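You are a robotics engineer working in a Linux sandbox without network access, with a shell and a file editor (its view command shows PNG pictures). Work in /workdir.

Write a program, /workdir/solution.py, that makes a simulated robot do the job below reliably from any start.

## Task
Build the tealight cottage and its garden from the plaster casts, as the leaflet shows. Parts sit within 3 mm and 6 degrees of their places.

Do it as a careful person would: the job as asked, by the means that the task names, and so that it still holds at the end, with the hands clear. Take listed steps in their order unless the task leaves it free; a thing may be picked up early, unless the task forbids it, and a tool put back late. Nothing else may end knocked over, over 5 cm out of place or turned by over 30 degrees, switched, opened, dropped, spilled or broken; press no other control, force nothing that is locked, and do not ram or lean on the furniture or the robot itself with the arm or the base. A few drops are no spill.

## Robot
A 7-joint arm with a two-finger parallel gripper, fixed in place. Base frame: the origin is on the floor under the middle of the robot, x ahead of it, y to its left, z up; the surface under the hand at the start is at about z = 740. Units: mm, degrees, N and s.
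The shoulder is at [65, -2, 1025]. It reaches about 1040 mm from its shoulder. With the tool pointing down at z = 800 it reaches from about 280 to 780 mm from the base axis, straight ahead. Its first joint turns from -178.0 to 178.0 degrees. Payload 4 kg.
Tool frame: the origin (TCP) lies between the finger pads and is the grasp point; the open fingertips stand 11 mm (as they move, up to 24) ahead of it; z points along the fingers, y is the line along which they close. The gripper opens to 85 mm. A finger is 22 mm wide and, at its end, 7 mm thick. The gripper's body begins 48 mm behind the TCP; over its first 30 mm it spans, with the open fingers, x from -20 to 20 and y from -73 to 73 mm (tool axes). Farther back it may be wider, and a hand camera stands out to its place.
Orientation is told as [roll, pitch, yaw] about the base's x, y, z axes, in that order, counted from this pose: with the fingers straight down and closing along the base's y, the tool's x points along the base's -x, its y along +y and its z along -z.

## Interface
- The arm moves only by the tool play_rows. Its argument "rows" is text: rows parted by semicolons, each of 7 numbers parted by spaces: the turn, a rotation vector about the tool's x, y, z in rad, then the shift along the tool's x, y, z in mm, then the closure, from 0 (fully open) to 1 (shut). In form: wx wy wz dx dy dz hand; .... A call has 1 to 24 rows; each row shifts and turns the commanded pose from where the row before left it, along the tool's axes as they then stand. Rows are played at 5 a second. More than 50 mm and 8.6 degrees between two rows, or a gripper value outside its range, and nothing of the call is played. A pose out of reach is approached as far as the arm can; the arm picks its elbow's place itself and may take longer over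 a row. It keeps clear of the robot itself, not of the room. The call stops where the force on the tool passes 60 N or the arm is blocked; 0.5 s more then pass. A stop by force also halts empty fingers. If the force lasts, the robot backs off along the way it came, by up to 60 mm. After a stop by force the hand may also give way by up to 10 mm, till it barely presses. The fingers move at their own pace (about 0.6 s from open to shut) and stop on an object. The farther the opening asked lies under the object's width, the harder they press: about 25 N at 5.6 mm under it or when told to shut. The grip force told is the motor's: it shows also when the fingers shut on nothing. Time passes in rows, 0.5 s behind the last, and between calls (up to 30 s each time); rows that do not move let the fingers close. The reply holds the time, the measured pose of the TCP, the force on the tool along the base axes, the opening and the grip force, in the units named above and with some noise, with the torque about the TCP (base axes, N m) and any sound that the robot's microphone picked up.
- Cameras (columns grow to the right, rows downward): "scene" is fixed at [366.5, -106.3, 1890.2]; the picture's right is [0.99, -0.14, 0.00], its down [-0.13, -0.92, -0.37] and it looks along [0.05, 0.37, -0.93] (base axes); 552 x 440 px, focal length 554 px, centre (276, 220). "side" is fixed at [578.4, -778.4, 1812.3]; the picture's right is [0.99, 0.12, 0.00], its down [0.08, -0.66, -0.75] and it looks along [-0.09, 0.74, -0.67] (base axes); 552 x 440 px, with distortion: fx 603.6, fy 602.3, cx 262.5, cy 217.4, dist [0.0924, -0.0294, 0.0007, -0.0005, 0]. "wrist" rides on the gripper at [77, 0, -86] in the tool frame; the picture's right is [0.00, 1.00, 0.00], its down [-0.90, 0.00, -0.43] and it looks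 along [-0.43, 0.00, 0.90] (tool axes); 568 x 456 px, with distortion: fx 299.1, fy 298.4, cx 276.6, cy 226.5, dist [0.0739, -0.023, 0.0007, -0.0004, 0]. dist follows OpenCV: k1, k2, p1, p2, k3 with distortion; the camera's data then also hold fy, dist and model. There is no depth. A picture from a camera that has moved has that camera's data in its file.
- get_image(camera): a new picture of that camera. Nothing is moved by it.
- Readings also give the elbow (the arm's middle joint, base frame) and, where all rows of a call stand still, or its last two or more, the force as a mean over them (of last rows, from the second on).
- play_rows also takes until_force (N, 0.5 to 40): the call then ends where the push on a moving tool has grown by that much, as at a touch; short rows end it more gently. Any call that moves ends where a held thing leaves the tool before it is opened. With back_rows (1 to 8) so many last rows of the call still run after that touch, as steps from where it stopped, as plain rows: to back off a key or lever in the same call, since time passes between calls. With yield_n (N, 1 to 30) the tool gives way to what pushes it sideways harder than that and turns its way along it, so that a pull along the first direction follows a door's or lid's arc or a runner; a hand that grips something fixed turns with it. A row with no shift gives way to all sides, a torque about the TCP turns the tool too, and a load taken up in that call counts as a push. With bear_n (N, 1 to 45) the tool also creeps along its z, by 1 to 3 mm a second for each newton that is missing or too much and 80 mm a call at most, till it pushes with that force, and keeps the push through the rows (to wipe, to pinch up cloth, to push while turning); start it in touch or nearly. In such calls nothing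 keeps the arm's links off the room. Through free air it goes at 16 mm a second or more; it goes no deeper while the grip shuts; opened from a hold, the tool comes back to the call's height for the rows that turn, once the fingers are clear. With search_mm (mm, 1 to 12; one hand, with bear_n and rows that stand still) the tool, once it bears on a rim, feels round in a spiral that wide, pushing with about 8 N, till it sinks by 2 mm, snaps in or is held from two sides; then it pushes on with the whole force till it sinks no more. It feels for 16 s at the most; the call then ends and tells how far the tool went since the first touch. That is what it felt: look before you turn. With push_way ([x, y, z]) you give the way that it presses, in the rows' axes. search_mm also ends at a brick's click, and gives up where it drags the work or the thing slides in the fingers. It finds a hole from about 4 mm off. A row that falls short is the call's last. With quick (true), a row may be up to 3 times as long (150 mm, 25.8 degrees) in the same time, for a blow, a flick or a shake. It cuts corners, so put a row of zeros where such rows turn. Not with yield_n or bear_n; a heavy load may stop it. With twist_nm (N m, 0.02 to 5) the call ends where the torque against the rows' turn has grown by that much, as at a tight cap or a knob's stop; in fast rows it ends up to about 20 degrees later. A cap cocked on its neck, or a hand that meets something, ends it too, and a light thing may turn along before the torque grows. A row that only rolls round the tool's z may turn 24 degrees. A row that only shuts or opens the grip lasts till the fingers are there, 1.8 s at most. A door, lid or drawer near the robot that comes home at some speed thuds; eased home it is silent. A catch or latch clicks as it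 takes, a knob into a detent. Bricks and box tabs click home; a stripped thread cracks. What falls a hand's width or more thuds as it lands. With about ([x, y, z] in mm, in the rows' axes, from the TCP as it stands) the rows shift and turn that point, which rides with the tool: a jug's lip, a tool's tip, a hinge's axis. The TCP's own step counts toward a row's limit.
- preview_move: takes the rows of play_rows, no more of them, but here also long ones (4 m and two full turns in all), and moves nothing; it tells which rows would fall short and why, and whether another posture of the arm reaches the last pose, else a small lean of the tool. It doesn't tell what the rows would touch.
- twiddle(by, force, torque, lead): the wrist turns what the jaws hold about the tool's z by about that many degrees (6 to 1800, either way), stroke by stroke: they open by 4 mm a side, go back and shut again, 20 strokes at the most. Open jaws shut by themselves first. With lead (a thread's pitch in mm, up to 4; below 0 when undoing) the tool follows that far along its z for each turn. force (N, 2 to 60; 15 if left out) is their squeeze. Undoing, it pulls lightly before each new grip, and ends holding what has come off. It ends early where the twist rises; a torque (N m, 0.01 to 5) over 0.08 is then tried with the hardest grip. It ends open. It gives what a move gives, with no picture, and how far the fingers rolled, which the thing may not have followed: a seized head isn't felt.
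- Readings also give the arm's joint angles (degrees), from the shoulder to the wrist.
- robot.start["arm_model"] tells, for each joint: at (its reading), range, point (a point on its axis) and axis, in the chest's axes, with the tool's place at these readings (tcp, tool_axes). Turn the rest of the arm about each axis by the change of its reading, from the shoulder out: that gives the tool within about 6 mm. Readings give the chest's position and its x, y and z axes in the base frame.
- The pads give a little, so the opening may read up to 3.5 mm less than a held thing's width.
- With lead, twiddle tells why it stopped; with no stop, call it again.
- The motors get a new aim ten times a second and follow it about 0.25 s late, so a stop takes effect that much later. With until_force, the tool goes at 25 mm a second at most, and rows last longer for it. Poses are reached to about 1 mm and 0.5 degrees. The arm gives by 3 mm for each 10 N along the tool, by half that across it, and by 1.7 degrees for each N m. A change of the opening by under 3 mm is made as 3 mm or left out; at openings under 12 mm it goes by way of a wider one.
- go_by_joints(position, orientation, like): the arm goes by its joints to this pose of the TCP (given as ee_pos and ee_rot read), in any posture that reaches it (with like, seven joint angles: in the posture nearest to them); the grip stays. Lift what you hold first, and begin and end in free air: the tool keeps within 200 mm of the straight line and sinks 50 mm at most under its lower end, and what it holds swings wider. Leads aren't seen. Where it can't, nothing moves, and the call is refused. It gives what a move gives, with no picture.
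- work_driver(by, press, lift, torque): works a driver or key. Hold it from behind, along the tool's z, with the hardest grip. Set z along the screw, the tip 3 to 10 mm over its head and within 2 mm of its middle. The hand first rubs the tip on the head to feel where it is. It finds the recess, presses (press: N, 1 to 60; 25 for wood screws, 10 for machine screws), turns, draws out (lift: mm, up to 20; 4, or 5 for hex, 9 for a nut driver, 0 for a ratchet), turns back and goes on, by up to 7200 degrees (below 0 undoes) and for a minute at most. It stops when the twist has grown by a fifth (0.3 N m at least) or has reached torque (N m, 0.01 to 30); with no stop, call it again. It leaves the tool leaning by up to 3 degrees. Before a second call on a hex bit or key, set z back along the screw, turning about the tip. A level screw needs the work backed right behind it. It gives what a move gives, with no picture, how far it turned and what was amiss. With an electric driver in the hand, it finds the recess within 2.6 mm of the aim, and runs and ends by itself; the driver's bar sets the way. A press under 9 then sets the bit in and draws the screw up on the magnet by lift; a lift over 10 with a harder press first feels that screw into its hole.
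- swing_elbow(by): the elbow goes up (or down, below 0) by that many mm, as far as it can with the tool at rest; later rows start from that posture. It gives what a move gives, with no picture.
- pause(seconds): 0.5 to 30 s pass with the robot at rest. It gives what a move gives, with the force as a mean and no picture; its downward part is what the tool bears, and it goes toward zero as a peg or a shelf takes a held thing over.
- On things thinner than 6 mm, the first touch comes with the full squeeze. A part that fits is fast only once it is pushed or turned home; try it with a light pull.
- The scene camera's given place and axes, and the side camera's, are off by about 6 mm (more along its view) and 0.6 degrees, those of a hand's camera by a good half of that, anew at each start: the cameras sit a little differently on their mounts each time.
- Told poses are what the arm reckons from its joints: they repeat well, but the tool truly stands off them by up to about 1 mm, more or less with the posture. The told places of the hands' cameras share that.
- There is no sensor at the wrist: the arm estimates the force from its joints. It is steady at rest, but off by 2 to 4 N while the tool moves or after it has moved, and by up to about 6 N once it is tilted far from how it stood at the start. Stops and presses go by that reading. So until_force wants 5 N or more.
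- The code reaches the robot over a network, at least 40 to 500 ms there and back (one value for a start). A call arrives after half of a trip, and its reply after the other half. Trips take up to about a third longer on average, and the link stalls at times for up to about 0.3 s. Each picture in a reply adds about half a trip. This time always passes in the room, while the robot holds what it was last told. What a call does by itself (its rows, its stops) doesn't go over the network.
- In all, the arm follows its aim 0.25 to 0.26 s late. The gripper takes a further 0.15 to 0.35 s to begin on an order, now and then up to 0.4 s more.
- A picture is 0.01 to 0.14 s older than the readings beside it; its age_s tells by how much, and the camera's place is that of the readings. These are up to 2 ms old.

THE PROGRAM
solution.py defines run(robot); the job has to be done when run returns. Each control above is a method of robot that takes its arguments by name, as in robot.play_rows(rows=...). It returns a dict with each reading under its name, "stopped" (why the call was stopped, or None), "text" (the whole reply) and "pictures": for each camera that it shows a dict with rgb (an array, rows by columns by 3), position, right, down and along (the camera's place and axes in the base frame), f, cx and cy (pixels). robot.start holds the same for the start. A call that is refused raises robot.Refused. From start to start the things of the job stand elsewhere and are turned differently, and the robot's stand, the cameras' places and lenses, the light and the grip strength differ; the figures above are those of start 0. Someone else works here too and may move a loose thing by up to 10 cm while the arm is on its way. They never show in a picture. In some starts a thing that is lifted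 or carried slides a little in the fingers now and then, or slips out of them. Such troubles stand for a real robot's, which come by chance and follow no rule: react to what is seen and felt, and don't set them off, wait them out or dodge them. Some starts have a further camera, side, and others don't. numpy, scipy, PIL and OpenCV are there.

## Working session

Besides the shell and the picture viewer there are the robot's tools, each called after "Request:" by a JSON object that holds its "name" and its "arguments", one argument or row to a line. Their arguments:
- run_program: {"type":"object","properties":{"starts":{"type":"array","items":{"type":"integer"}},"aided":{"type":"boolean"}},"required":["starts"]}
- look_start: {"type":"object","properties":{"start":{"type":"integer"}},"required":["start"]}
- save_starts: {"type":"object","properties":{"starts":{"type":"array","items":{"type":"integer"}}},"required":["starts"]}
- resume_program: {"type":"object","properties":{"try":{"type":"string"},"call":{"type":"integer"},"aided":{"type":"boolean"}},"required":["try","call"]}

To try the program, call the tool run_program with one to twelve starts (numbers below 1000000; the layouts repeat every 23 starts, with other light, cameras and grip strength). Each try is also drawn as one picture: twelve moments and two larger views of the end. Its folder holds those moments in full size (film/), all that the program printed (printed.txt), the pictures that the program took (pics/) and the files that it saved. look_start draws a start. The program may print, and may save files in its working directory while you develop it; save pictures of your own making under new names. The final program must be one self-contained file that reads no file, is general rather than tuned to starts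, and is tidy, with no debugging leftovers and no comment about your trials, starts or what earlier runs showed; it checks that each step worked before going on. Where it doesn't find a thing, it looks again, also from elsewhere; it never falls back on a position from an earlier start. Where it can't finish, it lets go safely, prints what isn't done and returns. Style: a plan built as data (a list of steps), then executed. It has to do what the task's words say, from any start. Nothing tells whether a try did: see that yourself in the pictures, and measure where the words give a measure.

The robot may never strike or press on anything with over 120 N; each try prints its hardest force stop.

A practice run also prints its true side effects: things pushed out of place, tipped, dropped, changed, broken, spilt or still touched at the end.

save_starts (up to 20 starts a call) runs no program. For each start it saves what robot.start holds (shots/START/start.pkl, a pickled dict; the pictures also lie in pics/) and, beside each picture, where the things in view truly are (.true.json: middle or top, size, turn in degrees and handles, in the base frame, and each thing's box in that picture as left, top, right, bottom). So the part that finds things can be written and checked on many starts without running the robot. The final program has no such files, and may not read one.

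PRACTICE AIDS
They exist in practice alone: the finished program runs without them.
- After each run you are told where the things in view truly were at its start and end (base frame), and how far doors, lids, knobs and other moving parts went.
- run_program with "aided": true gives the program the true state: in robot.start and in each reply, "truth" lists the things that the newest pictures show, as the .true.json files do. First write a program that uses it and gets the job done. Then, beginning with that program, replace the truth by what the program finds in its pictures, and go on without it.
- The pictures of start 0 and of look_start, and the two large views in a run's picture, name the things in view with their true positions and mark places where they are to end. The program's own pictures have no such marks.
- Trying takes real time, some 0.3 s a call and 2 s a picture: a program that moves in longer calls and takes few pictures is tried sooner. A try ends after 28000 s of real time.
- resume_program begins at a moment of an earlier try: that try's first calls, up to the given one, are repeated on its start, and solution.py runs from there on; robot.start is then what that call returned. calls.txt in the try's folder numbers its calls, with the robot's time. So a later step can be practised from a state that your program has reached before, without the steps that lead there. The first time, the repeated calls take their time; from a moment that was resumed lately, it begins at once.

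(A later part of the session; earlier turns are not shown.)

Request:
{"name": "run_program", "arguments": {
  "starts": [18,19,20,21,22,23,25,27,29]
}}

```text
start 18: the program ran to its end; ended at 1205 s after 599 calls; force stops 0; side effects: none; picture: runs/028_start18/film.png
truly, at the start (base frame, mm): garden base middle [451.0, 343.0, 748.0], turned -41.0 degrees; battery tealight middle [291.0, 271.0, 757.0], turned -89.0 degrees; corner post middle [351.0, 235.0, 776.0], turned 32.0 degrees; corner post middle [186.0, 565.0, 776.0], turned -1.0 degrees; corner post middle [440.0, 555.0, 776.0], turned -142.0 degrees; corner post middle [138.0, 489.0, 776.0], turned 113.0 degrees; picket fence middle [226.0, 403.0, 764.0], turned -50.0 degrees; picket fence middle [257.0, 429.0, 764.0], turned -50.0 degrees; side wall middle [288.0, 454.0, 776.0], turned -50.0 degrees; side wall middle [319.0, 480.0, 776.0], turned -50.0 degrees; door wall middle [350.0, 505.0, 776.0], turned -50.0 degrees; window wall middle [381.0, 531.0, 776.0], turned -50.0 degrees; cottage gable middle [51.0, 511.0, 770.0], turned 51.0 degrees; roof slab middle [401.0, 145.0, 754.0], turned -14.0 degrees; chimney pot middle [792.0, 78.0, 752.0], turned 7.0 degrees; potted fir middle [770.0, 25.0, 769.0], turned -152.0 degrees
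truly, at the end (base frame, mm): garden base middle [452.0, 343.0, 748.0], turned -41.0 degrees; battery tealight middle [466.0, 360.0, 767.0], turned -86.0 degrees; corner post middle [452.0, 416.0, 783.0], turned -131.0 degrees; corner post middle [409.0, 368.0, 783.0], turned -41.0 degrees; corner post middle [481.0, 304.0, 783.0], turned 48.0 degrees; corner post middle [524.0, 352.0, 783.0], turned 139.0 degrees; picket fence middle [441.0, 263.0, 764.0], turned 139.0 degrees; picket fence middle [374.0, 322.0, 764.0], turned -42.0 degrees; side wall middle [503.0, 328.0, 784.0], turned 49.0 degrees; side wall middle [431.0, 392.0, 784.0], turned 49.0 degrees; door wall middle [445.0, 336.0, 784.0], turned -41.0 degrees; window wall middle [487.0, 384.0, 784.0], turned -42.0 degrees; cottage gable middle [431.0, 392.0, 842.0], turned 138.0 degrees; roof slab middle [445.0, 335.0, 842.0], turned -42.0 degrees; chimney pot middle [503.0, 328.0, 873.0], turned 9.0 degrees; potted fir middle [488.0, 266.0, 777.0], turned 31.0 degrees
The cottage and its garden are built.
built 20 N 17.5 presses 20

start 19: the program ran to its end; ended at 1351 s after 775 calls; force stops 0; side effects: none; picture: runs/028_start19/film.png
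truly, at the start (base frame, mm): garden base middle [353.0, 249.0, 748.0], turned 130.0 degrees; battery tealight middle [706.0, -16.0, 757.0], turned -82.0 degrees; corner post middle [220.0, 555.0, 776.0], turned 167.0 degrees; corner post middle [135.0, 540.0, 776.0], turned 145.0 degrees; corner post middle [51.0, 468.0, 776.0], turned -20.0 degrees; corner post middle [185.0, 695.0, 776.0], turned -150.0 degrees; picket fence middle [204.0, 359.0, 764.0], turned -38.0 degrees; picket fence middle [229.0, 390.0, 764.0], turned -38.0 degrees; side wall middle [253.0, 422.0, 776.0], turned -38.0 degrees; side wall middle [278.0, 453.0, 776.0], turned -38.0 degrees; door wall middle [303.0, 485.0, 776.0], turned -38.0 degrees; window wall middle [327.0, 517.0, 776.0], turned -38.0 degrees; cottage gable middle [451.0, 536.0, 770.0], turned -140.0 degrees; roof slab middle [546.0, 338.0, 754.0], turned -89.0 degrees; chimney pot middle [769.0, 52.0, 752.0], turned -99.0 degrees; potted fir middle [656.0, 127.0, 769.0], turned -127.0 degrees
truly, at the end (base frame, mm): garden base middle [354.0, 249.0, 748.0], turned 130.0 degrees; battery tealight middle [336.0, 234.0, 767.0], turned 49.0 degrees; corner post middle [329.0, 292.0, 783.0], turned -139.0 degrees; corner post middle [392.0, 219.0, 783.0], turned 131.0 degrees; corner post middle [343.0, 177.0, 783.0], turned 41.0 degrees; corner post middle [281.0, 250.0, 783.0], turned -50.0 degrees; picket fence middle [376.0, 326.0, 764.0], turned -49.0 degrees; picket fence middle [433.0, 259.0, 764.0], turned -50.0 degrees; side wall middle [367.0, 198.0, 784.0], turned 41.0 degrees; side wall middle [305.0, 270.0, 784.0], turned 41.0 degrees; door wall middle [360.0, 255.0, 784.0], turned -49.0 degrees; window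 wall middle [312.0, 213.0, 784.0], turned -49.0 degrees; cottage gable middle [367.0, 197.0, 842.0], turned -50.0 degrees; roof slab middle [311.0, 212.0, 842.0], turned -50.0 degrees; chimney pot middle [305.0, 270.0, 873.0], turned -104.0 degrees; potted fir middle [429.0, 211.0, 777.0], turned 140.0 degrees
ridge: the part is not in the hand as expected.
The cottage and its garden are built.
built 20 N 29.4 presses 21

start 20: the program ran to its end; ended at 1473 s after 906 calls; force stops 0; side effects: none; picture: runs/028_start20/film.png
truly, at the start (base frame, mm): garden base middle [594.0, 180.0, 748.0], turned -89.0 degrees; battery tealight middle [694.0, -245.0, 757.0], turned 27.0 degrees; corner post middle [464.0, 524.0, 776.0], turned -157.0 degrees; corner post middle [521.0, 645.0, 776.0], turned 123.0 degrees; corner post middle [394.0, 185.0, 776.0], turned 150.0 degrees; corner post middle [453.0, 454.0, 776.0], turned 97.0 degrees; picket fence middle [390.0, 363.0, 764.0], turned -92.0 degrees; picket fence middle [430.0, 361.0, 764.0], turned -92.0 degrees; side wall middle [470.0, 359.0, 776.0], turned -92.0 degrees; side wall middle [510.0, 358.0, 776.0], turned -92.0 degrees; door wall middle [550.0, 356.0, 776.0], turned -92.0 degrees; window wall middle [590.0, 354.0, 776.0], turned -92.0 degrees; cottage gable middle [689.0, 404.0, 770.0], turned 72.0 degrees; roof slab middle [611.0, -14.0, 754.0], turned 128.0 degrees; chimney pot middle [617.0, -190.0, 752.0], turned -88.0 degrees; potted fir middle [428.0, -291.0, 769.0], turned -127.0 degrees
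truly, at the end (base frame, mm): garden base middle [594.0, 180.0, 748.0], turned -89.0 degrees; battery tealight middle [618.0, 181.0, 767.0], turned 27.0 degrees; corner post middle [586.0, 132.0, 783.0], turned 1.0 degrees; corner post middle [649.0, 229.0, 783.0], turned -179.0 degrees; corner post middle [650.0, 133.0, 783.0], turned 91.0 degrees; corner post middle [585.0, 228.0, 783.0], turned -89.0 degrees; picket fence middle [528.0, 136.0, 764.0], turned -90.0 degrees; picket fence middle [527.0, 223.0, 764.0], turned -89.0 degrees; side wall middle [618.0, 133.0, 784.0], turned -179.0 degrees; side wall middle [616.0, 229.0, 784.0], turned 1.0 degrees; door wall middle [585.0, 180.0, 784.0], turned -89.0 degrees; window wall middle [650.0, 181.0, 784.0], turned -89.0 degrees; cottage gable middle [618.0, 133.0, 842.0], turned -89.0 degrees; roof slab middle [651.0, 181.0, 842.0], turned 91.0 degrees; chimney pot middle [617.0, 228.0, 873.0], turned -87.0 degrees; potted fir middle [561.0, 257.0, 777.0], turned 144.0 degrees
front right post: it does not go in.
left gable: the part is not in the hand as expected.
front slab: the slab is not where it was.
The cottage and its garden are built.
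built 20 N 29.9 presses 24

start 21: the program ran to its end; ended at 1280 s after 598 calls; force stops 0; side effects: none; picture: runs/028_start21/film.png
truly, at the start (base frame, mm): garden base middle [455.0, 351.0, 748.0], turned -78.0 degrees; battery tealight middle [667.0, 41.0, 757.0], turned -148.0 degrees; corner post middle [251.0, 303.0, 776.0], turned 109.0 degrees; corner post middle [52.0, 508.0, 776.0], turned -154.0 degrees; corner post middle [136.0, 653.0, 776.0], turned 148.0 degrees; corner post middle [259.0, 729.0, 776.0], turned -173.0 degrees; picket fence middle [172.0, 376.0, 764.0], turned -41.0 degrees; picket fence middle [199.0, 406.0, 764.0], turned -41.0 degrees; side wall middle [225.0, 436.0, 776.0], turned -41.0 degrees; side wall middle [252.0, 466.0, 776.0], turned -41.0 degrees; door wall middle [278.0, 496.0, 776.0], turned -41.0 degrees; window wall middle [305.0, 526.0, 776.0], turned -41.0 degrees; cottage gable middle [106.0, 530.0, 770.0], turned -116.0 degrees; roof slab middle [690.0, 164.0, 754.0], turned -50.0 degrees; chimney pot middle [444.0, 83.0, 752.0], turned -160.0 degrees; potted fir middle [566.0, 24.0, 769.0], turned 134.0 degrees
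truly, at the end (base frame, mm): garden base middle [455.0, 351.0, 748.0], turned -78.0 degrees; battery tealight middle [477.0, 355.0, 767.0], turned -136.0 degrees; corner post middle [519.0, 316.0, 783.0], turned 102.0 degrees; corner post middle [437.0, 396.0, 783.0], turned -78.0 degrees; corner post middle [457.0, 302.0, 783.0], turned 12.0 degrees; corner post middle [499.0, 410.0, 783.0], turned -168.0 degrees; picket fence middle [172.0, 376.0, 764.0], turned -41.0 degrees; picket fence middle [199.0, 406.0, 764.0], turned -41.0 degrees; side wall middle [225.0, 436.0, 776.0], turned -41.0 degrees; side wall middle [252.0, 466.0, 776.0], turned -41.0 degrees; door wall middle [278.0, 496.0, 776.0], turned -41.0 degrees; window wall middle [292.0, 538.0, 776.0], turned 138.0 degrees; cottage gable middle [106.0, 530.0, 770.0], turned -116.0 degrees; roof slab middle [690.0, 164.0, 754.0], turned -50.0 degrees; chimney pot middle [444.0, 83.0, 752.0], turned -160.0 degrees; potted fir middle [566.0, 24.0, 769.0], turned 134.0 degrees
window wall: it does not go in.
Looking again: no window wall in sight.
Looking again: no window wall in sight.
window wall: no grasp suits it.
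Looking again: no window wall in sight.
Looking again: no window wall in sight.
window wall: no grasp suits it.
Looking again: no window wall in sight.
Looking again: no window wall in sight.
window wall: no grasp suits it.
Stopping: the window wall could not be set.
Not done: window wall, left wall.
built 5 N 21.8 presses 9

start 22: the program ran to its end; ended at 1947 s after 881 calls; force stops 0; side effects: none; picture: runs/028_start22/film.png
truly, at the start (base frame, mm): garden base middle [441.0, 295.0, 748.0], turned -70.0 degrees; battery tealight middle [599.0, 168.0, 757.0], turned 50.0 degrees; corner post middle [487.0, 544.0, 776.0], turned -12.0 degrees; corner post middle [150.0, 698.0, 776.0], turned -22.0 degrees; corner post middle [466.0, 501.0, 776.0], turned -65.0 degrees; corner post middle [166.0, 535.0, 776.0], turned 173.0 degrees; picket fence middle [184.0, 346.0, 764.0], turned -40.0 degrees; picket fence middle [210.0, 376.0, 764.0], turned -40.0 degrees; side wall middle [236.0, 407.0, 776.0], turned -40.0 degrees; side wall middle [262.0, 437.0, 776.0], turned -40.0 degrees; door wall middle [288.0, 468.0, 776.0], turned -40.0 degrees; window wall middle [314.0, 498.0, 776.0], turned -40.0 degrees; cottage gable middle [68.0, 509.0, 770.0], turned 131.0 degrees; roof slab middle [710.0, -68.0, 754.0], turned -139.0 degrees; chimney pot middle [865.0, 94.0, 752.0], turned 148.0 degrees; potted fir middle [637.0, -28.0, 769.0], turned 102.0 degrees
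truly, at the end (base frame, mm): garden base middle [441.0, 295.0, 748.0], turned -70.0 degrees; battery tealight middle [463.0, 303.0, 767.0], turned 55.0 degrees; corner post middle [477.0, 359.0, 783.0], turned -159.0 degrees; corner post middle [509.0, 269.0, 783.0], turned 110.0 degrees; corner post middle [449.0, 247.0, 783.0], turned 20.0 degrees; corner post middle [416.0, 337.0, 783.0], turned -70.0 degrees; picket fence middle [184.0, 346.0, 764.0], turned -40.0 degrees; picket fence middle [210.0, 376.0, 764.0], turned -40.0 degrees; side wall middle [447.0, 348.0, 784.0], turned 20.0 degrees; side wall middle [338.0, 477.0, 776.0], turned -40.0 degrees; door wall middle [288.0, 468.0, 776.0], turned -40.0 degrees; window wall middle [493.0, 314.0, 784.0], turned -70.0 degrees; cottage gable middle [68.0, 509.0, 770.0], turned 131.0 degrees; roof slab middle [710.0, -68.0, 754.0], turned -139.0 degrees; chimney pot middle [865.0, 94.0, 752.0], turned 148.0 degrees; potted fir middle [637.0, -28.0, 769.0], turned 102.0 degrees
back right post: the part is not in the hand as expected.
left wall: the arm stopped: stopped in row 6: the held thing left the tool; the commanded pose is now the measured one.
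left wall: the part is not in the hand as expected.
right wall: no grasp suits it.
Looking again: no side wall in sight.
Looking again: no side wall in sight.
right wall: no grasp suits it.
Looking again: no side wall in sight.
Looking again: no side wall in sight.
right wall: no grasp suits it.
Looking again: no side wall in sight.
Looking again: no side wall in sight.
right wall: no grasp suits it.
Stopping: the right wall could not be set.
Not done: right wall, door wall.
built 7 N 33.3 presses 10

start 23: the program ran to its end; ended at 597 s after 287 calls; force stops 0; side effects: none; picture: runs/028_start23/film.png
truly, at the start (base frame, mm): garden base middle [398.0, 271.0, 748.0], turned -106.0 degrees; battery tealight middle [620.0, 233.0, 757.0], turned -88.0 degrees; corner post middle [326.0, 112.0, 776.0], turned -40.0 degrees; corner post middle [250.0, 188.0, 776.0], turned 152.0 degrees; corner post middle [526.0, 398.0, 776.0], turned -84.0 degrees; corner post middle [74.0, 480.0, 776.0], turned 148.0 degrees; picket fence middle [180.0, 322.0, 764.0], turned -45.0 degrees; picket fence middle [209.0, 350.0, 764.0], turned -45.0 degrees; side wall middle [237.0, 378.0, 776.0], turned -45.0 degrees; side wall middle [265.0, 407.0, 776.0], turned -45.0 degrees; door wall middle [293.0, 435.0, 776.0], turned -45.0 degrees; window wall middle [322.0, 463.0, 776.0], turned -45.0 degrees; cottage gable middle [-9.0, 564.0, 770.0], turned -60.0 degrees; roof slab middle [801.0, 61.0, 754.0], turned -47.0 degrees; chimney pot middle [569.0, 205.0, 752.0], turned -111.0 degrees; potted fir middle [576.0, 1.0, 769.0], turned -29.0 degrees
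truly, at the end (base frame, mm): garden base middle [398.0, 271.0, 748.0], turned -106.0 degrees; battery tealight middle [419.0, 264.0, 767.0], turned -88.0 degrees; corner post middle [376.0, 227.0, 783.0], turned -16.0 degrees; corner post middle [437.0, 209.0, 783.0], turned 74.0 degrees; corner post middle [403.0, 319.0, 783.0], turned -106.0 degrees; corner post middle [62.0, 481.0, 776.0], turned -180.0 degrees; picket fence middle [180.0, 322.0, 764.0], turned -45.0 degrees; picket fence middle [209.0, 350.0, 764.0], turned -45.0 degrees; side wall middle [237.0, 378.0, 776.0], turned -45.0 degrees; side wall middle [265.0, 407.0, 776.0], turned -45.0 degrees; door wall middle [293.0, 435.0, 776.0], turned -45.0 degrees; window wall middle [322.0, 463.0, 776.0], turned -45.0 degrees; cottage gable middle [-9.0, 564.0, 770.0], turned -60.0 degrees; roof slab middle [801.0, 61.0, 754.0], turned -47.0 degrees; chimney pot middle [569.0, 205.0, 752.0], turned -111.0 degrees; potted fir middle [576.0, 1.0, 769.0], turned -29.0 degrees
front right post: the arm stopped: stopped in row 8: the held thing left the tool; the commanded pose is now the measured one.
back left post: the arm stopped: fell short.
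back left post: it found no way there; nothing moved.
back left post: it found no way there; nothing moved.
back left post: it found no way there; nothing moved.
Stopping: the back left post could not be set.
Not done: back left post, window wall.
built 4 N 19.6 presses 4

start 25: the program ran to its end; ended at 1464 s after 768 calls; force stops 0; side effects: none; picture: runs/028_start25/film.png
truly, at the start (base frame, mm): garden base middle [481.0, -57.0, 748.0], turned -93.0 degrees; battery tealight middle [708.0, -441.0, 757.0], turned -3.0 degrees; corner post middle [619.0, 311.0, 776.0], turned -164.0 degrees; corner post middle [375.0, 259.0, 776.0], turned 58.0 degrees; corner post middle [372.0, 451.0, 776.0], turned -170.0 degrees; corner post middle [647.0, -3.0, 776.0], turned 59.0 degrees; picket fence middle [394.0, 159.0, 764.0], turned -95.0 degrees; picket fence middle [434.0, 155.0, 764.0], turned -95.0 degrees; side wall middle [474.0, 151.0, 776.0], turned -95.0 degrees; side wall middle [514.0, 148.0, 776.0], turned -95.0 degrees; door wall middle [554.0, 144.0, 776.0], turned -95.0 degrees; window wall middle [594.0, 140.0, 776.0], turned -95.0 degrees; cottage gable middle [485.0, 308.0, 770.0], turned 167.0 degrees; roof slab middle [399.0, -376.0, 754.0], turned -129.0 degrees; chimney pot middle [607.0, -170.0, 752.0], turned 168.0 degrees; potted fir middle [729.0, -293.0, 769.0], turned -111.0 degrees
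truly, at the end (base frame, mm): garden base middle [481.0, -57.0, 748.0], turned -93.0 degrees; battery tealight middle [504.0, -57.0, 767.0], turned 131.0 degrees; corner post middle [533.0, -107.0, 783.0], turned 87.0 degrees; corner post middle [469.0, -104.0, 783.0], turned -3.0 degrees; corner post middle [538.0, -12.0, 783.0], turned 177.0 degrees; corner post middle [474.0, -8.0, 783.0], turned -93.0 degrees; picket fence middle [411.0, -97.0, 764.0], turned 87.0 degrees; picket fence middle [416.0, -9.0, 764.0], turned -93.0 degrees; side wall middle [501.0, -106.0, 784.0], turned 177.0 degrees; side wall middle [506.0, -10.0, 784.0], turned 177.0 degrees; door wall middle [472.0, -57.0, 784.0], turned -93.0 degrees; window wall middle [536.0, -60.0, 784.0], turned -93.0 degrees; cottage gable middle [506.0, -10.0, 842.0], turned 87.0 degrees; roof slab middle [470.0, -56.0, 842.0], turned -93.0 degrees; chimney pot middle [501.0, -106.0, 873.0], turned 165.0 degrees; potted fir middle [514.0, -256.0, 770.0], turned -35.0 degrees
right fir: the fir is not where it was.
right fir: it does not go in.
right fir: the arm stopped: fell short.
right fir: the arm stopped: fell short.
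Stopping: the right fir could not be set.
Not done: right fir.
built 19 N 21.3 presses 23

start 27: the program ran to its end; ended at 1431 s after 892 calls; force stops 0; side effects: none; picture: runs/028_start27/film.png
truly, at the start (base frame, mm): garden base middle [465.0, 303.0, 748.0], turned -52.0 degrees; battery tealight middle [806.0, 150.0, 757.0], turned -179.0 degrees; corner post middle [244.0, 695.0, 776.0], turned -8.0 degrees; corner post middle [187.0, 514.0, 776.0], turned -107.0 degrees; corner post middle [368.0, 215.0, 776.0], turned -104.0 degrees; corner post middle [479.0, 517.0, 776.0], turned 118.0 degrees; picket fence middle [231.0, 370.0, 764.0], turned -47.0 degrees; picket fence middle [260.0, 397.0, 764.0], turned -47.0 degrees; side wall middle [290.0, 425.0, 776.0], turned -47.0 degrees; side wall middle [319.0, 452.0, 776.0], turned -47.0 degrees; door wall middle [348.0, 479.0, 776.0], turned -47.0 degrees; window wall middle [378.0, 506.0, 776.0], turned -47.0 degrees; cottage gable middle [258.0, 596.0, 770.0], turned 143.0 degrees; roof slab middle [499.0, 56.0, 754.0], turned 144.0 degrees; chimney pot middle [665.0, -63.0, 752.0], turned 149.0 degrees; potted fir middle [661.0, 251.0, 769.0], turned -31.0 degrees
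truly, at the end (base frame, mm): garden base middle [465.0, 303.0, 748.0], turned -52.0 degrees; battery tealight middle [483.0, 317.0, 767.0], turned -65.0 degrees; corner post middle [479.0, 374.0, 783.0], turned -142.0 degrees; corner post middle [428.0, 335.0, 783.0], turned -52.0 degrees; corner post middle [538.0, 299.0, 783.0], turned 128.0 degrees; corner post middle [488.0, 259.0, 783.0], turned 38.0 degrees; picket fence middle [441.0, 226.0, 764.0], turned 128.0 degrees; picket fence middle [385.0, 295.0, 764.0], turned -51.0 degrees; side wall middle [513.0, 280.0, 784.0], turned -141.0 degrees; side wall middle [453.0, 354.0, 784.0], turned -142.0 degrees; door wall middle [458.0, 297.0, 784.0], turned -52.0 degrees; window wall middle [508.0, 337.0, 784.0], turned -52.0 degrees; cottage gable middle [513.0, 279.0, 842.0], turned 128.0 degrees; roof slab middle [457.0, 296.0, 842.0], turned -52.0 degrees; chimney pot middle [454.0, 355.0, 873.0], turned 144.0 degrees; potted fir middle [488.0, 221.0, 777.0], turned -38.0 degrees
back left post: the part is not in the hand as expected.
right fence: the arm stopped: stopped in row 7: the held thing left the tool; the commanded pose is now the measured one.
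The cottage and its garden are built.
built 20 N 32.6 presses 21

start 29: the program ran to its end; ended at 1279 s after 782 calls; force stops 0; side effects: none; picture: runs/028_start29/film.png
truly, at the start (base frame, mm): garden base middle [467.0, 315.0, 748.0], turned -101.0 degrees; battery tealight middle [614.0, 14.0, 757.0], turned -51.0 degrees; corner post middle [168.0, 589.0, 776.0], turned 151.0 degrees; corner post middle [178.0, 498.0, 776.0], turned -56.0 degrees; corner post middle [211.0, 563.0, 776.0], turned 97.0 degrees; corner post middle [591.0, 435.0, 776.0], turned 83.0 degrees; picket fence middle [244.0, 381.0, 764.0], turned -45.0 degrees; picket fence middle [272.0, 409.0, 764.0], turned -45.0 degrees; side wall middle [301.0, 438.0, 776.0], turned -45.0 degrees; side wall middle [329.0, 466.0, 776.0], turned -45.0 degrees; door wall middle [357.0, 495.0, 776.0], turned -45.0 degrees; window wall middle [385.0, 523.0, 776.0], turned -45.0 degrees; cottage gable middle [152.0, 703.0, 770.0], turned 60.0 degrees; roof slab middle [565.0, 118.0, 754.0], turned -28.0 degrees; chimney pot middle [812.0, 58.0, 752.0], turned 146.0 degrees; potted fir middle [704.0, -48.0, 769.0], turned 43.0 degrees
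truly, at the end (base frame, mm): garden base middle [467.0, 315.0, 748.0], turned -101.0 degrees; battery tealight middle [490.0, 311.0, 767.0], turned -51.0 degrees; corner post middle [467.0, 364.0, 783.0], turned -102.0 degrees; corner post middle [449.0, 270.0, 783.0], turned -11.0 degrees; corner post middle [530.0, 352.0, 783.0], turned 169.0 degrees; corner post middle [512.0, 257.0, 783.0], turned 79.0 degrees; picket fence middle [393.0, 285.0, 764.0], turned 79.0 degrees; picket fence middle [410.0, 372.0, 764.0], turned 79.0 degrees; side wall middle [480.0, 264.0, 784.0], turned -11.0 degrees; side wall middle [499.0, 357.0, 784.0], turned 169.0 degrees; door wall middle [458.0, 317.0, 784.0], turned 79.0 degrees; window wall middle [521.0, 304.0, 784.0], turned -101.0 degrees; cottage gable middle [499.0, 358.0, 842.0], turned -101.0 degrees; roof slab middle [523.0, 305.0, 842.0], turned 79.0 degrees; chimney pot middle [480.0, 263.0, 873.0], turned 150.0 degrees; potted fir middle [450.0, 398.0, 777.0], turned 32.0 degrees
tealight: the tealight is not where it was.
left gable: the part is not in the hand as expected.
The cottage and its garden are built.
built 20 N 24.0 presses 21
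```

```bash
cd /workdir && wc -l src/*.py && ls && cat dev/tr.sh dev/ev.sh && cat src/0_head.py src/a_geom.py src/c_kit.py
```

```text
   19 src/0_head.py
  198 src/a_geom.py
  159 src/b_view.py
  132 src/c_kit.py
  259 src/d_hand.py
  278 src/e_find.py
  182 src/f_plan.py
  521 src/g_build.py
 1748 total
dev
pics
runs
shots
solution.py
src
start0
view
#!/bin/bash
cat /workdir/runs/$1/trace.txt | sed 's/stopped in row/row/; s/: the force on the tool changed by as much as was asked; the commanded pose now lies on the row.s line, as far along as the tool got//; s/  */ /g; s/\[ /[/g; s/ \]/]/g'
#!/bin/bash
# events of all runs with this number
for d in /workdir/runs/$1*; do b=$(basename $d); echo "== $b"; cat $d/trace.txt | sed 's/  */ /g; s/\[ /[/g; s/ \]/]/g' | awk '/^STEP/{s=$0;n=0} /^pressed/{n++} /^(TROUBLE|SOUND|STOP|SLID|Traceback|cpu)/||(/^pressed/&&n>1)||(/^grasp/&&($NF>0||$(NF-1)>0)){if(s)print s; s=""; print "   " substr($0,1,170)}'; done
import contextlib
import itertools
from collections import Counter, namedtuple
from functools import cached_property, lru_cache

import cv2
import numpy as np
from scipy.spatial import ConvexHull, cKDTree
from scipy.spatial.transform import Rotation

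PIXEL_ORIGIN = -0.5
CHROMA_WEIGHT = 1.5
EDGE_FLOOR = 3.0
EDGE_SIGMA = 1.0
CHANCE = 0.45


def trace(*words, show=None):
    pass
# ---------------------------------------------------------------- geometry

UP = np.array([0.0, 0.0, 1.0])
STILL = np.zeros(3)
TOOL_DOWN = np.diag([-1.0, 1.0, -1.0])


def unit(v):
    v = np.asarray(v, float)
    return v / np.maximum(np.linalg.norm(v, axis=-1, keepdims=True), 1e-12)


def wrap(angle, period=360.0):
    return (angle + period / 2) % period - period / 2


def pose(position=(0, 0, 0), rotation=None):
    T = np.eye(4)
    T[:3, 3] = position
    if rotation is not None:
        T[:3, :3] = rotation
    return T


def spin(vector):
    """The rotation matrix of a rotation vector in degrees."""
    return cv2.Rodrigues(np.radians(np.asarray(vector, float)))[0]


def shift(x=0.0, y=0.0, z=0.0):
    return pose((x, y, z))


def turn(x=0.0, y=0.0, z=0.0):
    return pose(rotation=spin((x, y, z)))


def flat(x, y, z, yaw):
    return pose((x, y, z), spin((0, 0, yaw)))


def about(point, vector):
    """The motion that turns about a point."""
    return shift(*point) @ turn(*vector) @ shift(*-np.asarray(point))


def inv(T):
    return pose(-T[:3, :3].T @ T[:3, 3], T[:3, :3].T)


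def apply(T, points):
    return np.asarray(points, float) @ T[:3, :3].T + T[:3, 3]


def nudge(d):
    """The small motion of six numbers: a shift in mm, then a rotation vector in degrees."""
    return pose(d[:3], spin(d[3:6]))


def offset(A, B):
    """The six numbers d with B = A @ nudge(d)."""
    D = inv(A) @ B
    return np.r_[D[:3, 3], Rotation.from_matrix(D[:3, :3]).as_rotvec(degrees=True)]


def heading(v):
    return float(np.degrees(np.arctan2(v[1], v[0])))


def lean(T):
    """Degrees between a frame's z and the vertical."""
    return float(np.degrees(np.arccos(np.clip(T[2, 2], -1, 1))))


class Solid:
    """The convex hull of some points: material, or with hole=True a cavity inside one other solid."""

    def __init__(self, points, hole=False):
        self.points, self.hole = np.asarray(points, float), hole
        self.hull = ConvexHull(self.points)
        equations = self.hull.equations
        self.planes = equations[np.unique(np.round(equations, 3) + 0.0, axis=0, return_index=True)[1]]

    def moved(self, T):
        return Solid(apply(T, self.points), self.hole)

    def edges(self):
        """Yields each edge's ends and the normals of the two faces that meet there."""
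        hull = self.hull
        for i, corners in enumerate(hull.simplices):
            for k, j in enumerate(hull.neighbors[i]):
                n1, n2 = hull.equations[i, :3], hull.equations[j, :3]
                if j > i and n1 @ n2 < 0.9999:
                    a, b = sorted(np.delete(corners, k))
                    yield self.points[a], self.points[b], n1, n2

    @cached_property
    def ways(self):
        """The directions of its long edges."""
        ways = [unit(b - a) for a, b, _, _ in self.edges() if np.linalg.norm(b - a) > 12]
        kept = [UP]
        for way in ways:
            if np.abs(np.array(kept) @ way).max() < 0.97:
                kept.append(way)
        return np.array(kept)

    def depth(self, points):
        """How far points lie inside; below zero outside."""
        return -(points @ self.planes[:, :3].T + self.planes[:, 3]).max(axis=-1)

    def chord(self, eye, points):
        """The share of each line from the eye to a point that runs through the solid."""
        start = self.planes[:, :3] @ eye + self.planes[:, 3]
        rate = (points - eye) @ self.planes[:, :3].T
        rate[np.abs(rate) < 1e-9] = 1e-9
        t = -start / rate
        enter = np.where(rate < 0, t, 0).max(axis=1).clip(0, 1)
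        leave = np.where(rate > 0, t, 1).min(axis=1).clip(0, 1)
        return np.maximum(leave - enter, 0)


def span(v):
    return (-v / 2, v / 2) if np.isscalar(v) else v


def box(x, y, z, **kind):
    """Each argument is a range, or a width about zero."""
    return Solid([(a, b, c) for a in span(x) for b in span(y) for c in span(z)], **kind)


def lathe(profile, x=0.0, y=0.0, sides=24, **kind):
    """A convex body of revolution from (radius, height) pairs."""
    angles = np.arange(sides) * 2 * np.pi / sides
    grow = 2 / (1 + np.cos(np.pi / sides))
    return Solid([(x + grow * r * np.cos(a), y + grow * r * np.sin(a), z) for r, z in profile for a in angles], **kind)


def prism(outline, x, **kind):
    """A convex outline in y and z, drawn out along x."""
    return Solid([(a, b, c) for a in span(x) for b, c in outline], **kind)


class Shape:
    """A body made of solids, with points along all of its creases and outlines.

    Of a `matt` body, little but the outer outline shows in a picture.
    """

    def __init__(self, solids, step=2.0, matt=False):
        self.solids, self.matt = solids, matt
        self.material = [s for s in solids if not s.hole]
        self.corners = np.vstack([s.points for s in self.material])
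        self.centre = (self.corners.min(0) + self.corners.max(0)) / 2
        self.radius = np.linalg.norm(self.corners - self.centre, axis=1).max()
        self.step = step

    def inside(self, points):
        return sum((s.depth(points) > 0) * (-1 if s.hole else 1) for s in self.solids) > 0

    @cached_property
    def marks(self):
        """Edge points, their tangents, the normals beside them, and whether they are creases."""
        rows = []
        for solid in self.solids:
            for a, b, n1, n2 in solid.edges():
                length = np.linalg.norm(b - a)
                count = max(1, int(length / self.step))
                if length > 0.3:
                    rows += [np.r_[a + (b - a) * (i + 0.5) / count, (b - a) / length, n1, n2] for i in range(count)]
        rows = np.array(rows)
        points, tangents, n1, n2 = np.split(rows, 4, axis=1)
        angles = (np.arange(24) + 0.5) * np.pi / 12
        ring = np.cos(angles)[:, None, None] * n1 + np.sin(angles)[:, None, None] * np.cross(tangents, n1)
        filled = self.inside(points + 0.1 * ring).sum(axis=0)
        crease = (n1 * n2).sum(1) < np.cos(np.radians(24))
        keep = (filled > 0) & (filled < 24) & ((filled != 12) | ~crease)
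        keep[np.setdiff1d(np.arange(len(rows)), np.unique(np.round(points, 2) + 0.0, axis=0, return_index=True)[1])] = False
        return points[keep], tangents[keep], n1[keep], n2[keep], crease[keep]

    def hides(self, eye, points):
        """Which points the body hides from the eye (all in its own frame)."""
        reach = np.linalg.norm(points - eye, axis=1)
        along = np.clip((points - eye) @ (self.centre - eye) / reach ** 2, 0, 1)
        near = np.linalg.norm(eye + along[:, None] * (points - eye) - self.centre, axis=1) < self.radius + 1
        hidden = np.zeros(len(points), bool)
        if near.any():
            through = sum(s.chord(eye, points[near]) * (-1 if s.hole else 1) for s in self.solids)
            hidden[near] = through * reach[near] > 0.2
        return hidden

    def seen_from(self, eye):
        """The edge points and tangents that show from an eye in the body's frame."""
        points, tangents, n1, n2, crease = self.marks
        sight = eye - points
        shown = crease | ((n1 * sight).sum(1) * (n2 * sight).sum(1) < 0)
        points, tangents = points[shown], tangents[shown]
        free = ~self.hides(eye, points)
        return points[free], tangents[free]
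# ---------------------------------------------------------------- the kit and the plan

TABLE = 740.0
ROUND = tuple(range(0, 360, 15))

# A way to hold a part: the axis along which the jaws close, the part's width there, the outline of
# the faces that the pads meet (in the other two axes), spots on them to aim at, and a cost.
Grip = namedtuple("Grip", "axis width face spots cost")


def patch(u, v):
    (u0, u1), (v0, v1) = span(u), span(v)
    return [(u0, v0), (u1, v0), (u1, v1), (u0, v1)]


class Kind:
    """A sort of thing.

    `tint` is its colour beside the table's, `turns` are the turns about its z that leave it the same,
    and `twins` are poses with the same outline, which only a close look tells apart.
    """

    def __init__(self, name, solids, tint, turns=(0, 180), twins=(), grips=(), **looks):
        self.name, self.shape, self.tint = name, Shape(solids, **looks), np.array(tint)
        self.turns, self.twins, self.grips = turns, twins, grips

    @cached_property
    def rests(self):
        """The different ways in which it can lie on a level top, the upright one first."""
        if not self.grips:
            return [np.eye(4)]
        corners = self.shape.corners
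        volumes = [s.hull.volume for s in self.shape.material]
        weight = np.average([s.points.mean(0) for s in self.shape.material], axis=0, weights=volumes)
        hull, found = Solid(corners), {}
        for plane in sorted(hull.planes, key=lambda p: p[2]):
            down, height = plane[:3], -(plane[:3] @ weight + plane[3])
            if hull.depth(weight + height * down) > -1e-3 and (down[2] < -0.99 or height < 2.2 * np.ptp(corners, axis=0).min()):
                T = pose(rotation=Rotation.align_vectors([-UP], [down])[0].as_matrix())
                T[:3, 3] = -apply(T, self.shape.centre)
                T[2, 3] = -apply(T, corners)[:, 2].min() + T[2, 3]
                found.setdefault((round(height / 1.5), round(down[2] * 3)), T)
        return list(found.values())


def wall(name, length):
    return Kind(name, [box(length, 6.85, (0, 55.4))], (-0.43, 0.0, 0.2), grips=[
        Grip(1, 6.85, patch(length, (0, 55.4)), [(0, 46), (-14, 46), (14, 46), (-length / 2 + 9, 28), (length / 2 - 9, 28)], 0.0),
        Grip(0, length, patch(6.85, (0, 55.4)), [(0, 42), (0, 28)], 1.5),
        Grip(2, 55.4, patch(length, 6.85), [(0, 0), (-length / 4, 0), (length / 4, 0)], 2.0)])


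def both_sides(solid):
    return [solid, solid.moved(turn(z=180))]


BASE = Kind("base", [box(200, 162, (0, 16)), lathe([(19.6, 10.2), (19.6, 16)], 0, 23, sides=36, hole=True)]
            + [box((x - 9.3, x + 9.3), (y - 9.3, y + 9.3), (7.2, 16), hole=True) for x in (-48, 48) for y in (-9, 55)]
            + [lathe([(11.5, 8.2), (11.5, 16)], x, -33, hole=True) for x in (-78, 78)]
            + [box((x - 28.45, x + 28.45), (-70.85, -63.15), (8.2, 16), hole=True) for x in (-44, 44)],
            (-0.69, 0.3, 0.0), turns=(0,), twins=[turn(z=180)])
SLOTS = [shift(0, y, 8) for y in range(-100, 101, 40)]
RACK = Kind("rack", [box(100, 244, (2, 18))] + [box(100, (y - 4.6, y + 4.6), (8, 18), hole=True) for y in range(-100, 101, 40)],
            (-0.4, 0.0, -0.5), step=3.0)
TEALIGHT = Kind("tealight", [lathe([(19.1, 0), (19.1, 16.5)], sides=36), lathe([(2.4, 16.5), (4.6, 23.4), (0, 34)], sides=12)],
                (-0.31, 0.0, 0.33), turns=ROUND, step=3.0, grips=[Grip(1, 38.2, patch(9, (0, 16.5)), [(0, 12)], 0.0)])
POST = Kind("post", [box(17.8, 17.8, (0, 64.6)), box((5, 8.9), 8.2, (0, 64.6), hole=True), box(8.2, (5, 8.9), (0, 64.6), hole=True),
                     lathe([(2.9, 64.6), (2.9, 69.3), (1.75, 72)], sides=12)],
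            (-0.4, 0.0, -0.6), turns=(0,), twins=[turn(z=a) for a in (90, 180, 270)], step=1.5,
            grips=[Grip(axis, 17.8, patch(17.8, (0, 64.6)), [(0, 52), (0, 43), (0, 33)], 0.0) for axis in (0, 1)])
SIDE_WALL, DOOR_WALL, WINDOW_WALL = wall("side wall", 52.7), wall("door wall", 84.5), wall("window wall", 84.5)
GABLE = Kind("gable", [prism([(-46, 0), (46, 0), (46, 7.5), (8.5, 36.7), (-8.5, 36.7), (-46, 7.5)], 18),
                       lathe([(2.95, 36.7), (2.95, 56), (1.77, 59)], sides=12)]
             + both_sides(prism([(46, 0), (46, 7.5), (50.3, 12.6), (53.1, 10.2), (51.5, 0)], 18)), (-0.44, 0.0, 0.05),
             grips=[Grip(0, 18, [(-46, 0), (46, 0), (46, 7.5), (8.5, 36.7), (-8.5, 36.7), (-46, 7.5)], [(0, 22)], 0.0),
                    Grip(1, 5.9, patch(3, (39, 56)), [(0, 47)], 2.5)])
RIDGE = Kind("ridge", [box(123.6, 15.7, (0, 11.4))] + both_sides(lathe([(3.7, 0), (3.7, 11.4)], 48, sides=16, hole=True)),
             (-0.37, -0.03, -0.4), grips=[Grip(1, 15.7, patch(123.6, (0, 11.4)), [(0, 7)], 0.0),
                                        Grip(2, 11.4, patch(80, 15.7), [(0, 0)], 1.0)])
DORMER = [(-14, 9.5), (-3.3, 22.3), (12.5, 9.5)]
SLAB = Kind("slab", [box(123.5, 46, (4, 9.5)),
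                     Solid([(x, y, z) for x in (-11, 11) for y, z in DORMER] + [(0, 0.2, 27), (0, 22.2, 9.5)])]
            + both_sides(box((32.5, 37.5), 35, (0, 4))), (-1.16, -0.24, -0.25), turns=(0,), twins=[turn(z=180)],
            grips=[Grip(0, 22, DORMER, [(-2, 15)], 0.0), Grip(1, 46, patch(123.5, (4, 9.5)), [(0, 7)], 0.5)])
POT = Kind("chimney pot", [lathe([(7.45, 0), (7.45, 19.3)]), lathe([(9, 19.3), (9, 23.9)]),
                           lathe([(3.55, 0), (3.55, 19.3)], sides=16, hole=True), lathe([(3.55, 19.3), (3.55, 23.9)], sides=16, hole=True)],
           (-0.8, -0.12, -0.7), turns=ROUND, grips=[Grip(1, 18, patch(6, (19.3, 23.9)), [(0, 21.6)], 0.0)])
FENCE = Kind("fence", [box(56, 7, (0, 11))]
             + [Solid([(x + u, y, z) for u, z in [(-3.45, 11), (3.45, 11), (3.45, 28), (0, 32), (-3.45, 28)] for y in (-3, 3)])
                for x in range(-24, 25, 12)], (-0.35, 0.0, 0.2), step=1.5,
             grips=[Grip(1, 6, patch(56, (12, 29)), [(0, 22)], 0.0), Grip(0, 56, patch(6, (12, 28)), [(0, 22)], 0.5)])
FIR = Kind("fir", [lathe([(10.9, 0), (10.9, 17.7)]), lathe([(12.2, 17.7), (15.2, 19.6), (10.3, 30.2)]),
                   lathe([(10.3, 30.2), (12.4, 32.2), (7.2, 42.5)]), lathe([(7.2, 42.5), (9, 44.5), (0, 60)])],
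           (-0.32, 0.35, -0.9), turns=ROUND, matt=True, grips=[Grip(1, 30, patch(7, (17.6, 21.6)), [(0, 19.6)], 0.0)])
RACKED = [FENCE, SIDE_WALL, DOOR_WALL, WINDOW_WALL]
OUTERMOST = [SLAB, POT, FENCE, FIR]
PARTS = [TEALIGHT, POST, GABLE, RIDGE, SLAB, POT, FIR] + RACKED


class Step:
    """One part to set: its place in the base's frame, how far it slides in, the earlier steps whose
    parts carry or guide it, and the direction that it comes from (in its own frame)."""

    def __init__(self, name, kind, place, depth, guides=(), way=UP):
        self.name, self.kind, self.place, self.depth, self.guides, self.way = name, kind, place, depth, guides, way


ROOF = shift(0, -46, 79.5) @ turn(x=38) @ shift(0, 23.9, -4)
BETWEEN_EAVE_AND_RIDGE = spin((-19, 0, 0)) @ UP
PLAN = [
    Step("tealight", TEALIGHT, flat(0, 23, 10.2, 0), 5.8),
    Step("front left post", POST, flat(-48, -9, 7.2, 0), 8.8),
    Step("front right post", POST, flat(48, -9, 7.2, 90), 8.8),
    Step("back right post", POST, flat(48, 55, 7.2, 180), 8.8),
    Step("back left post", POST, flat(-48, 55, 7.2, 270), 8.8),
    Step("window wall", WINDOW_WALL, flat(0, 55, 16, 0), 56, ("back left post", "back right post")),
    Step("left wall", SIDE_WALL, flat(-48, 23, 16, 90), 56, ("front left post", "back left post")),
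    Step("right wall", SIDE_WALL, flat(48, 23, 16, 90), 56, ("front right post", "back right post")),
    Step("door wall", DOOR_WALL, flat(0, -9, 16, 0), 56, ("front left post", "front right post")),
    Step("left gable", GABLE, flat(-48, 23, 72, 0), 7.2, ("front left post", "back left post")),
    Step("right gable", GABLE, flat(48, 23, 72, 0), 7.2, ("front right post", "back right post")),
    Step("ridge", RIDGE, flat(0, 23, 108.7, 0), 22.3, ("left gable", "right gable")),
    Step("back slab", SLAB, flat(0, 23, 0, 180) @ ROOF, 8, ("left gable", "right gable"), BETWEEN_EAVE_AND_RIDGE),
    Step("front slab", SLAB, flat(0, 23, 0, 0) @ ROOF, 8, ("left gable", "right gable"), BETWEEN_EAVE_AND_RIDGE),
    Step("left chimney pot", POT, flat(-48, 23, 120.2, 0), 11, ("left gable",)),
    Step("right chimney pot", POT, flat(48, 23, 120.2, 0), 11, ("right gable",)),
    Step("left fence", FENCE, flat(-44, -67, 8.2, 0), 7.8),
    Step("right fence", FENCE, flat(44, -67, 8.2, 0), 7.8),
    Step("left fir", FIR, flat(-78, -33, 8.2, 0), 7.8),
    Step("right fir", FIR, flat(78, -33, 8.2, 0), 7.8),
]
STEPS = {step.name: step for step in PLAN}
```

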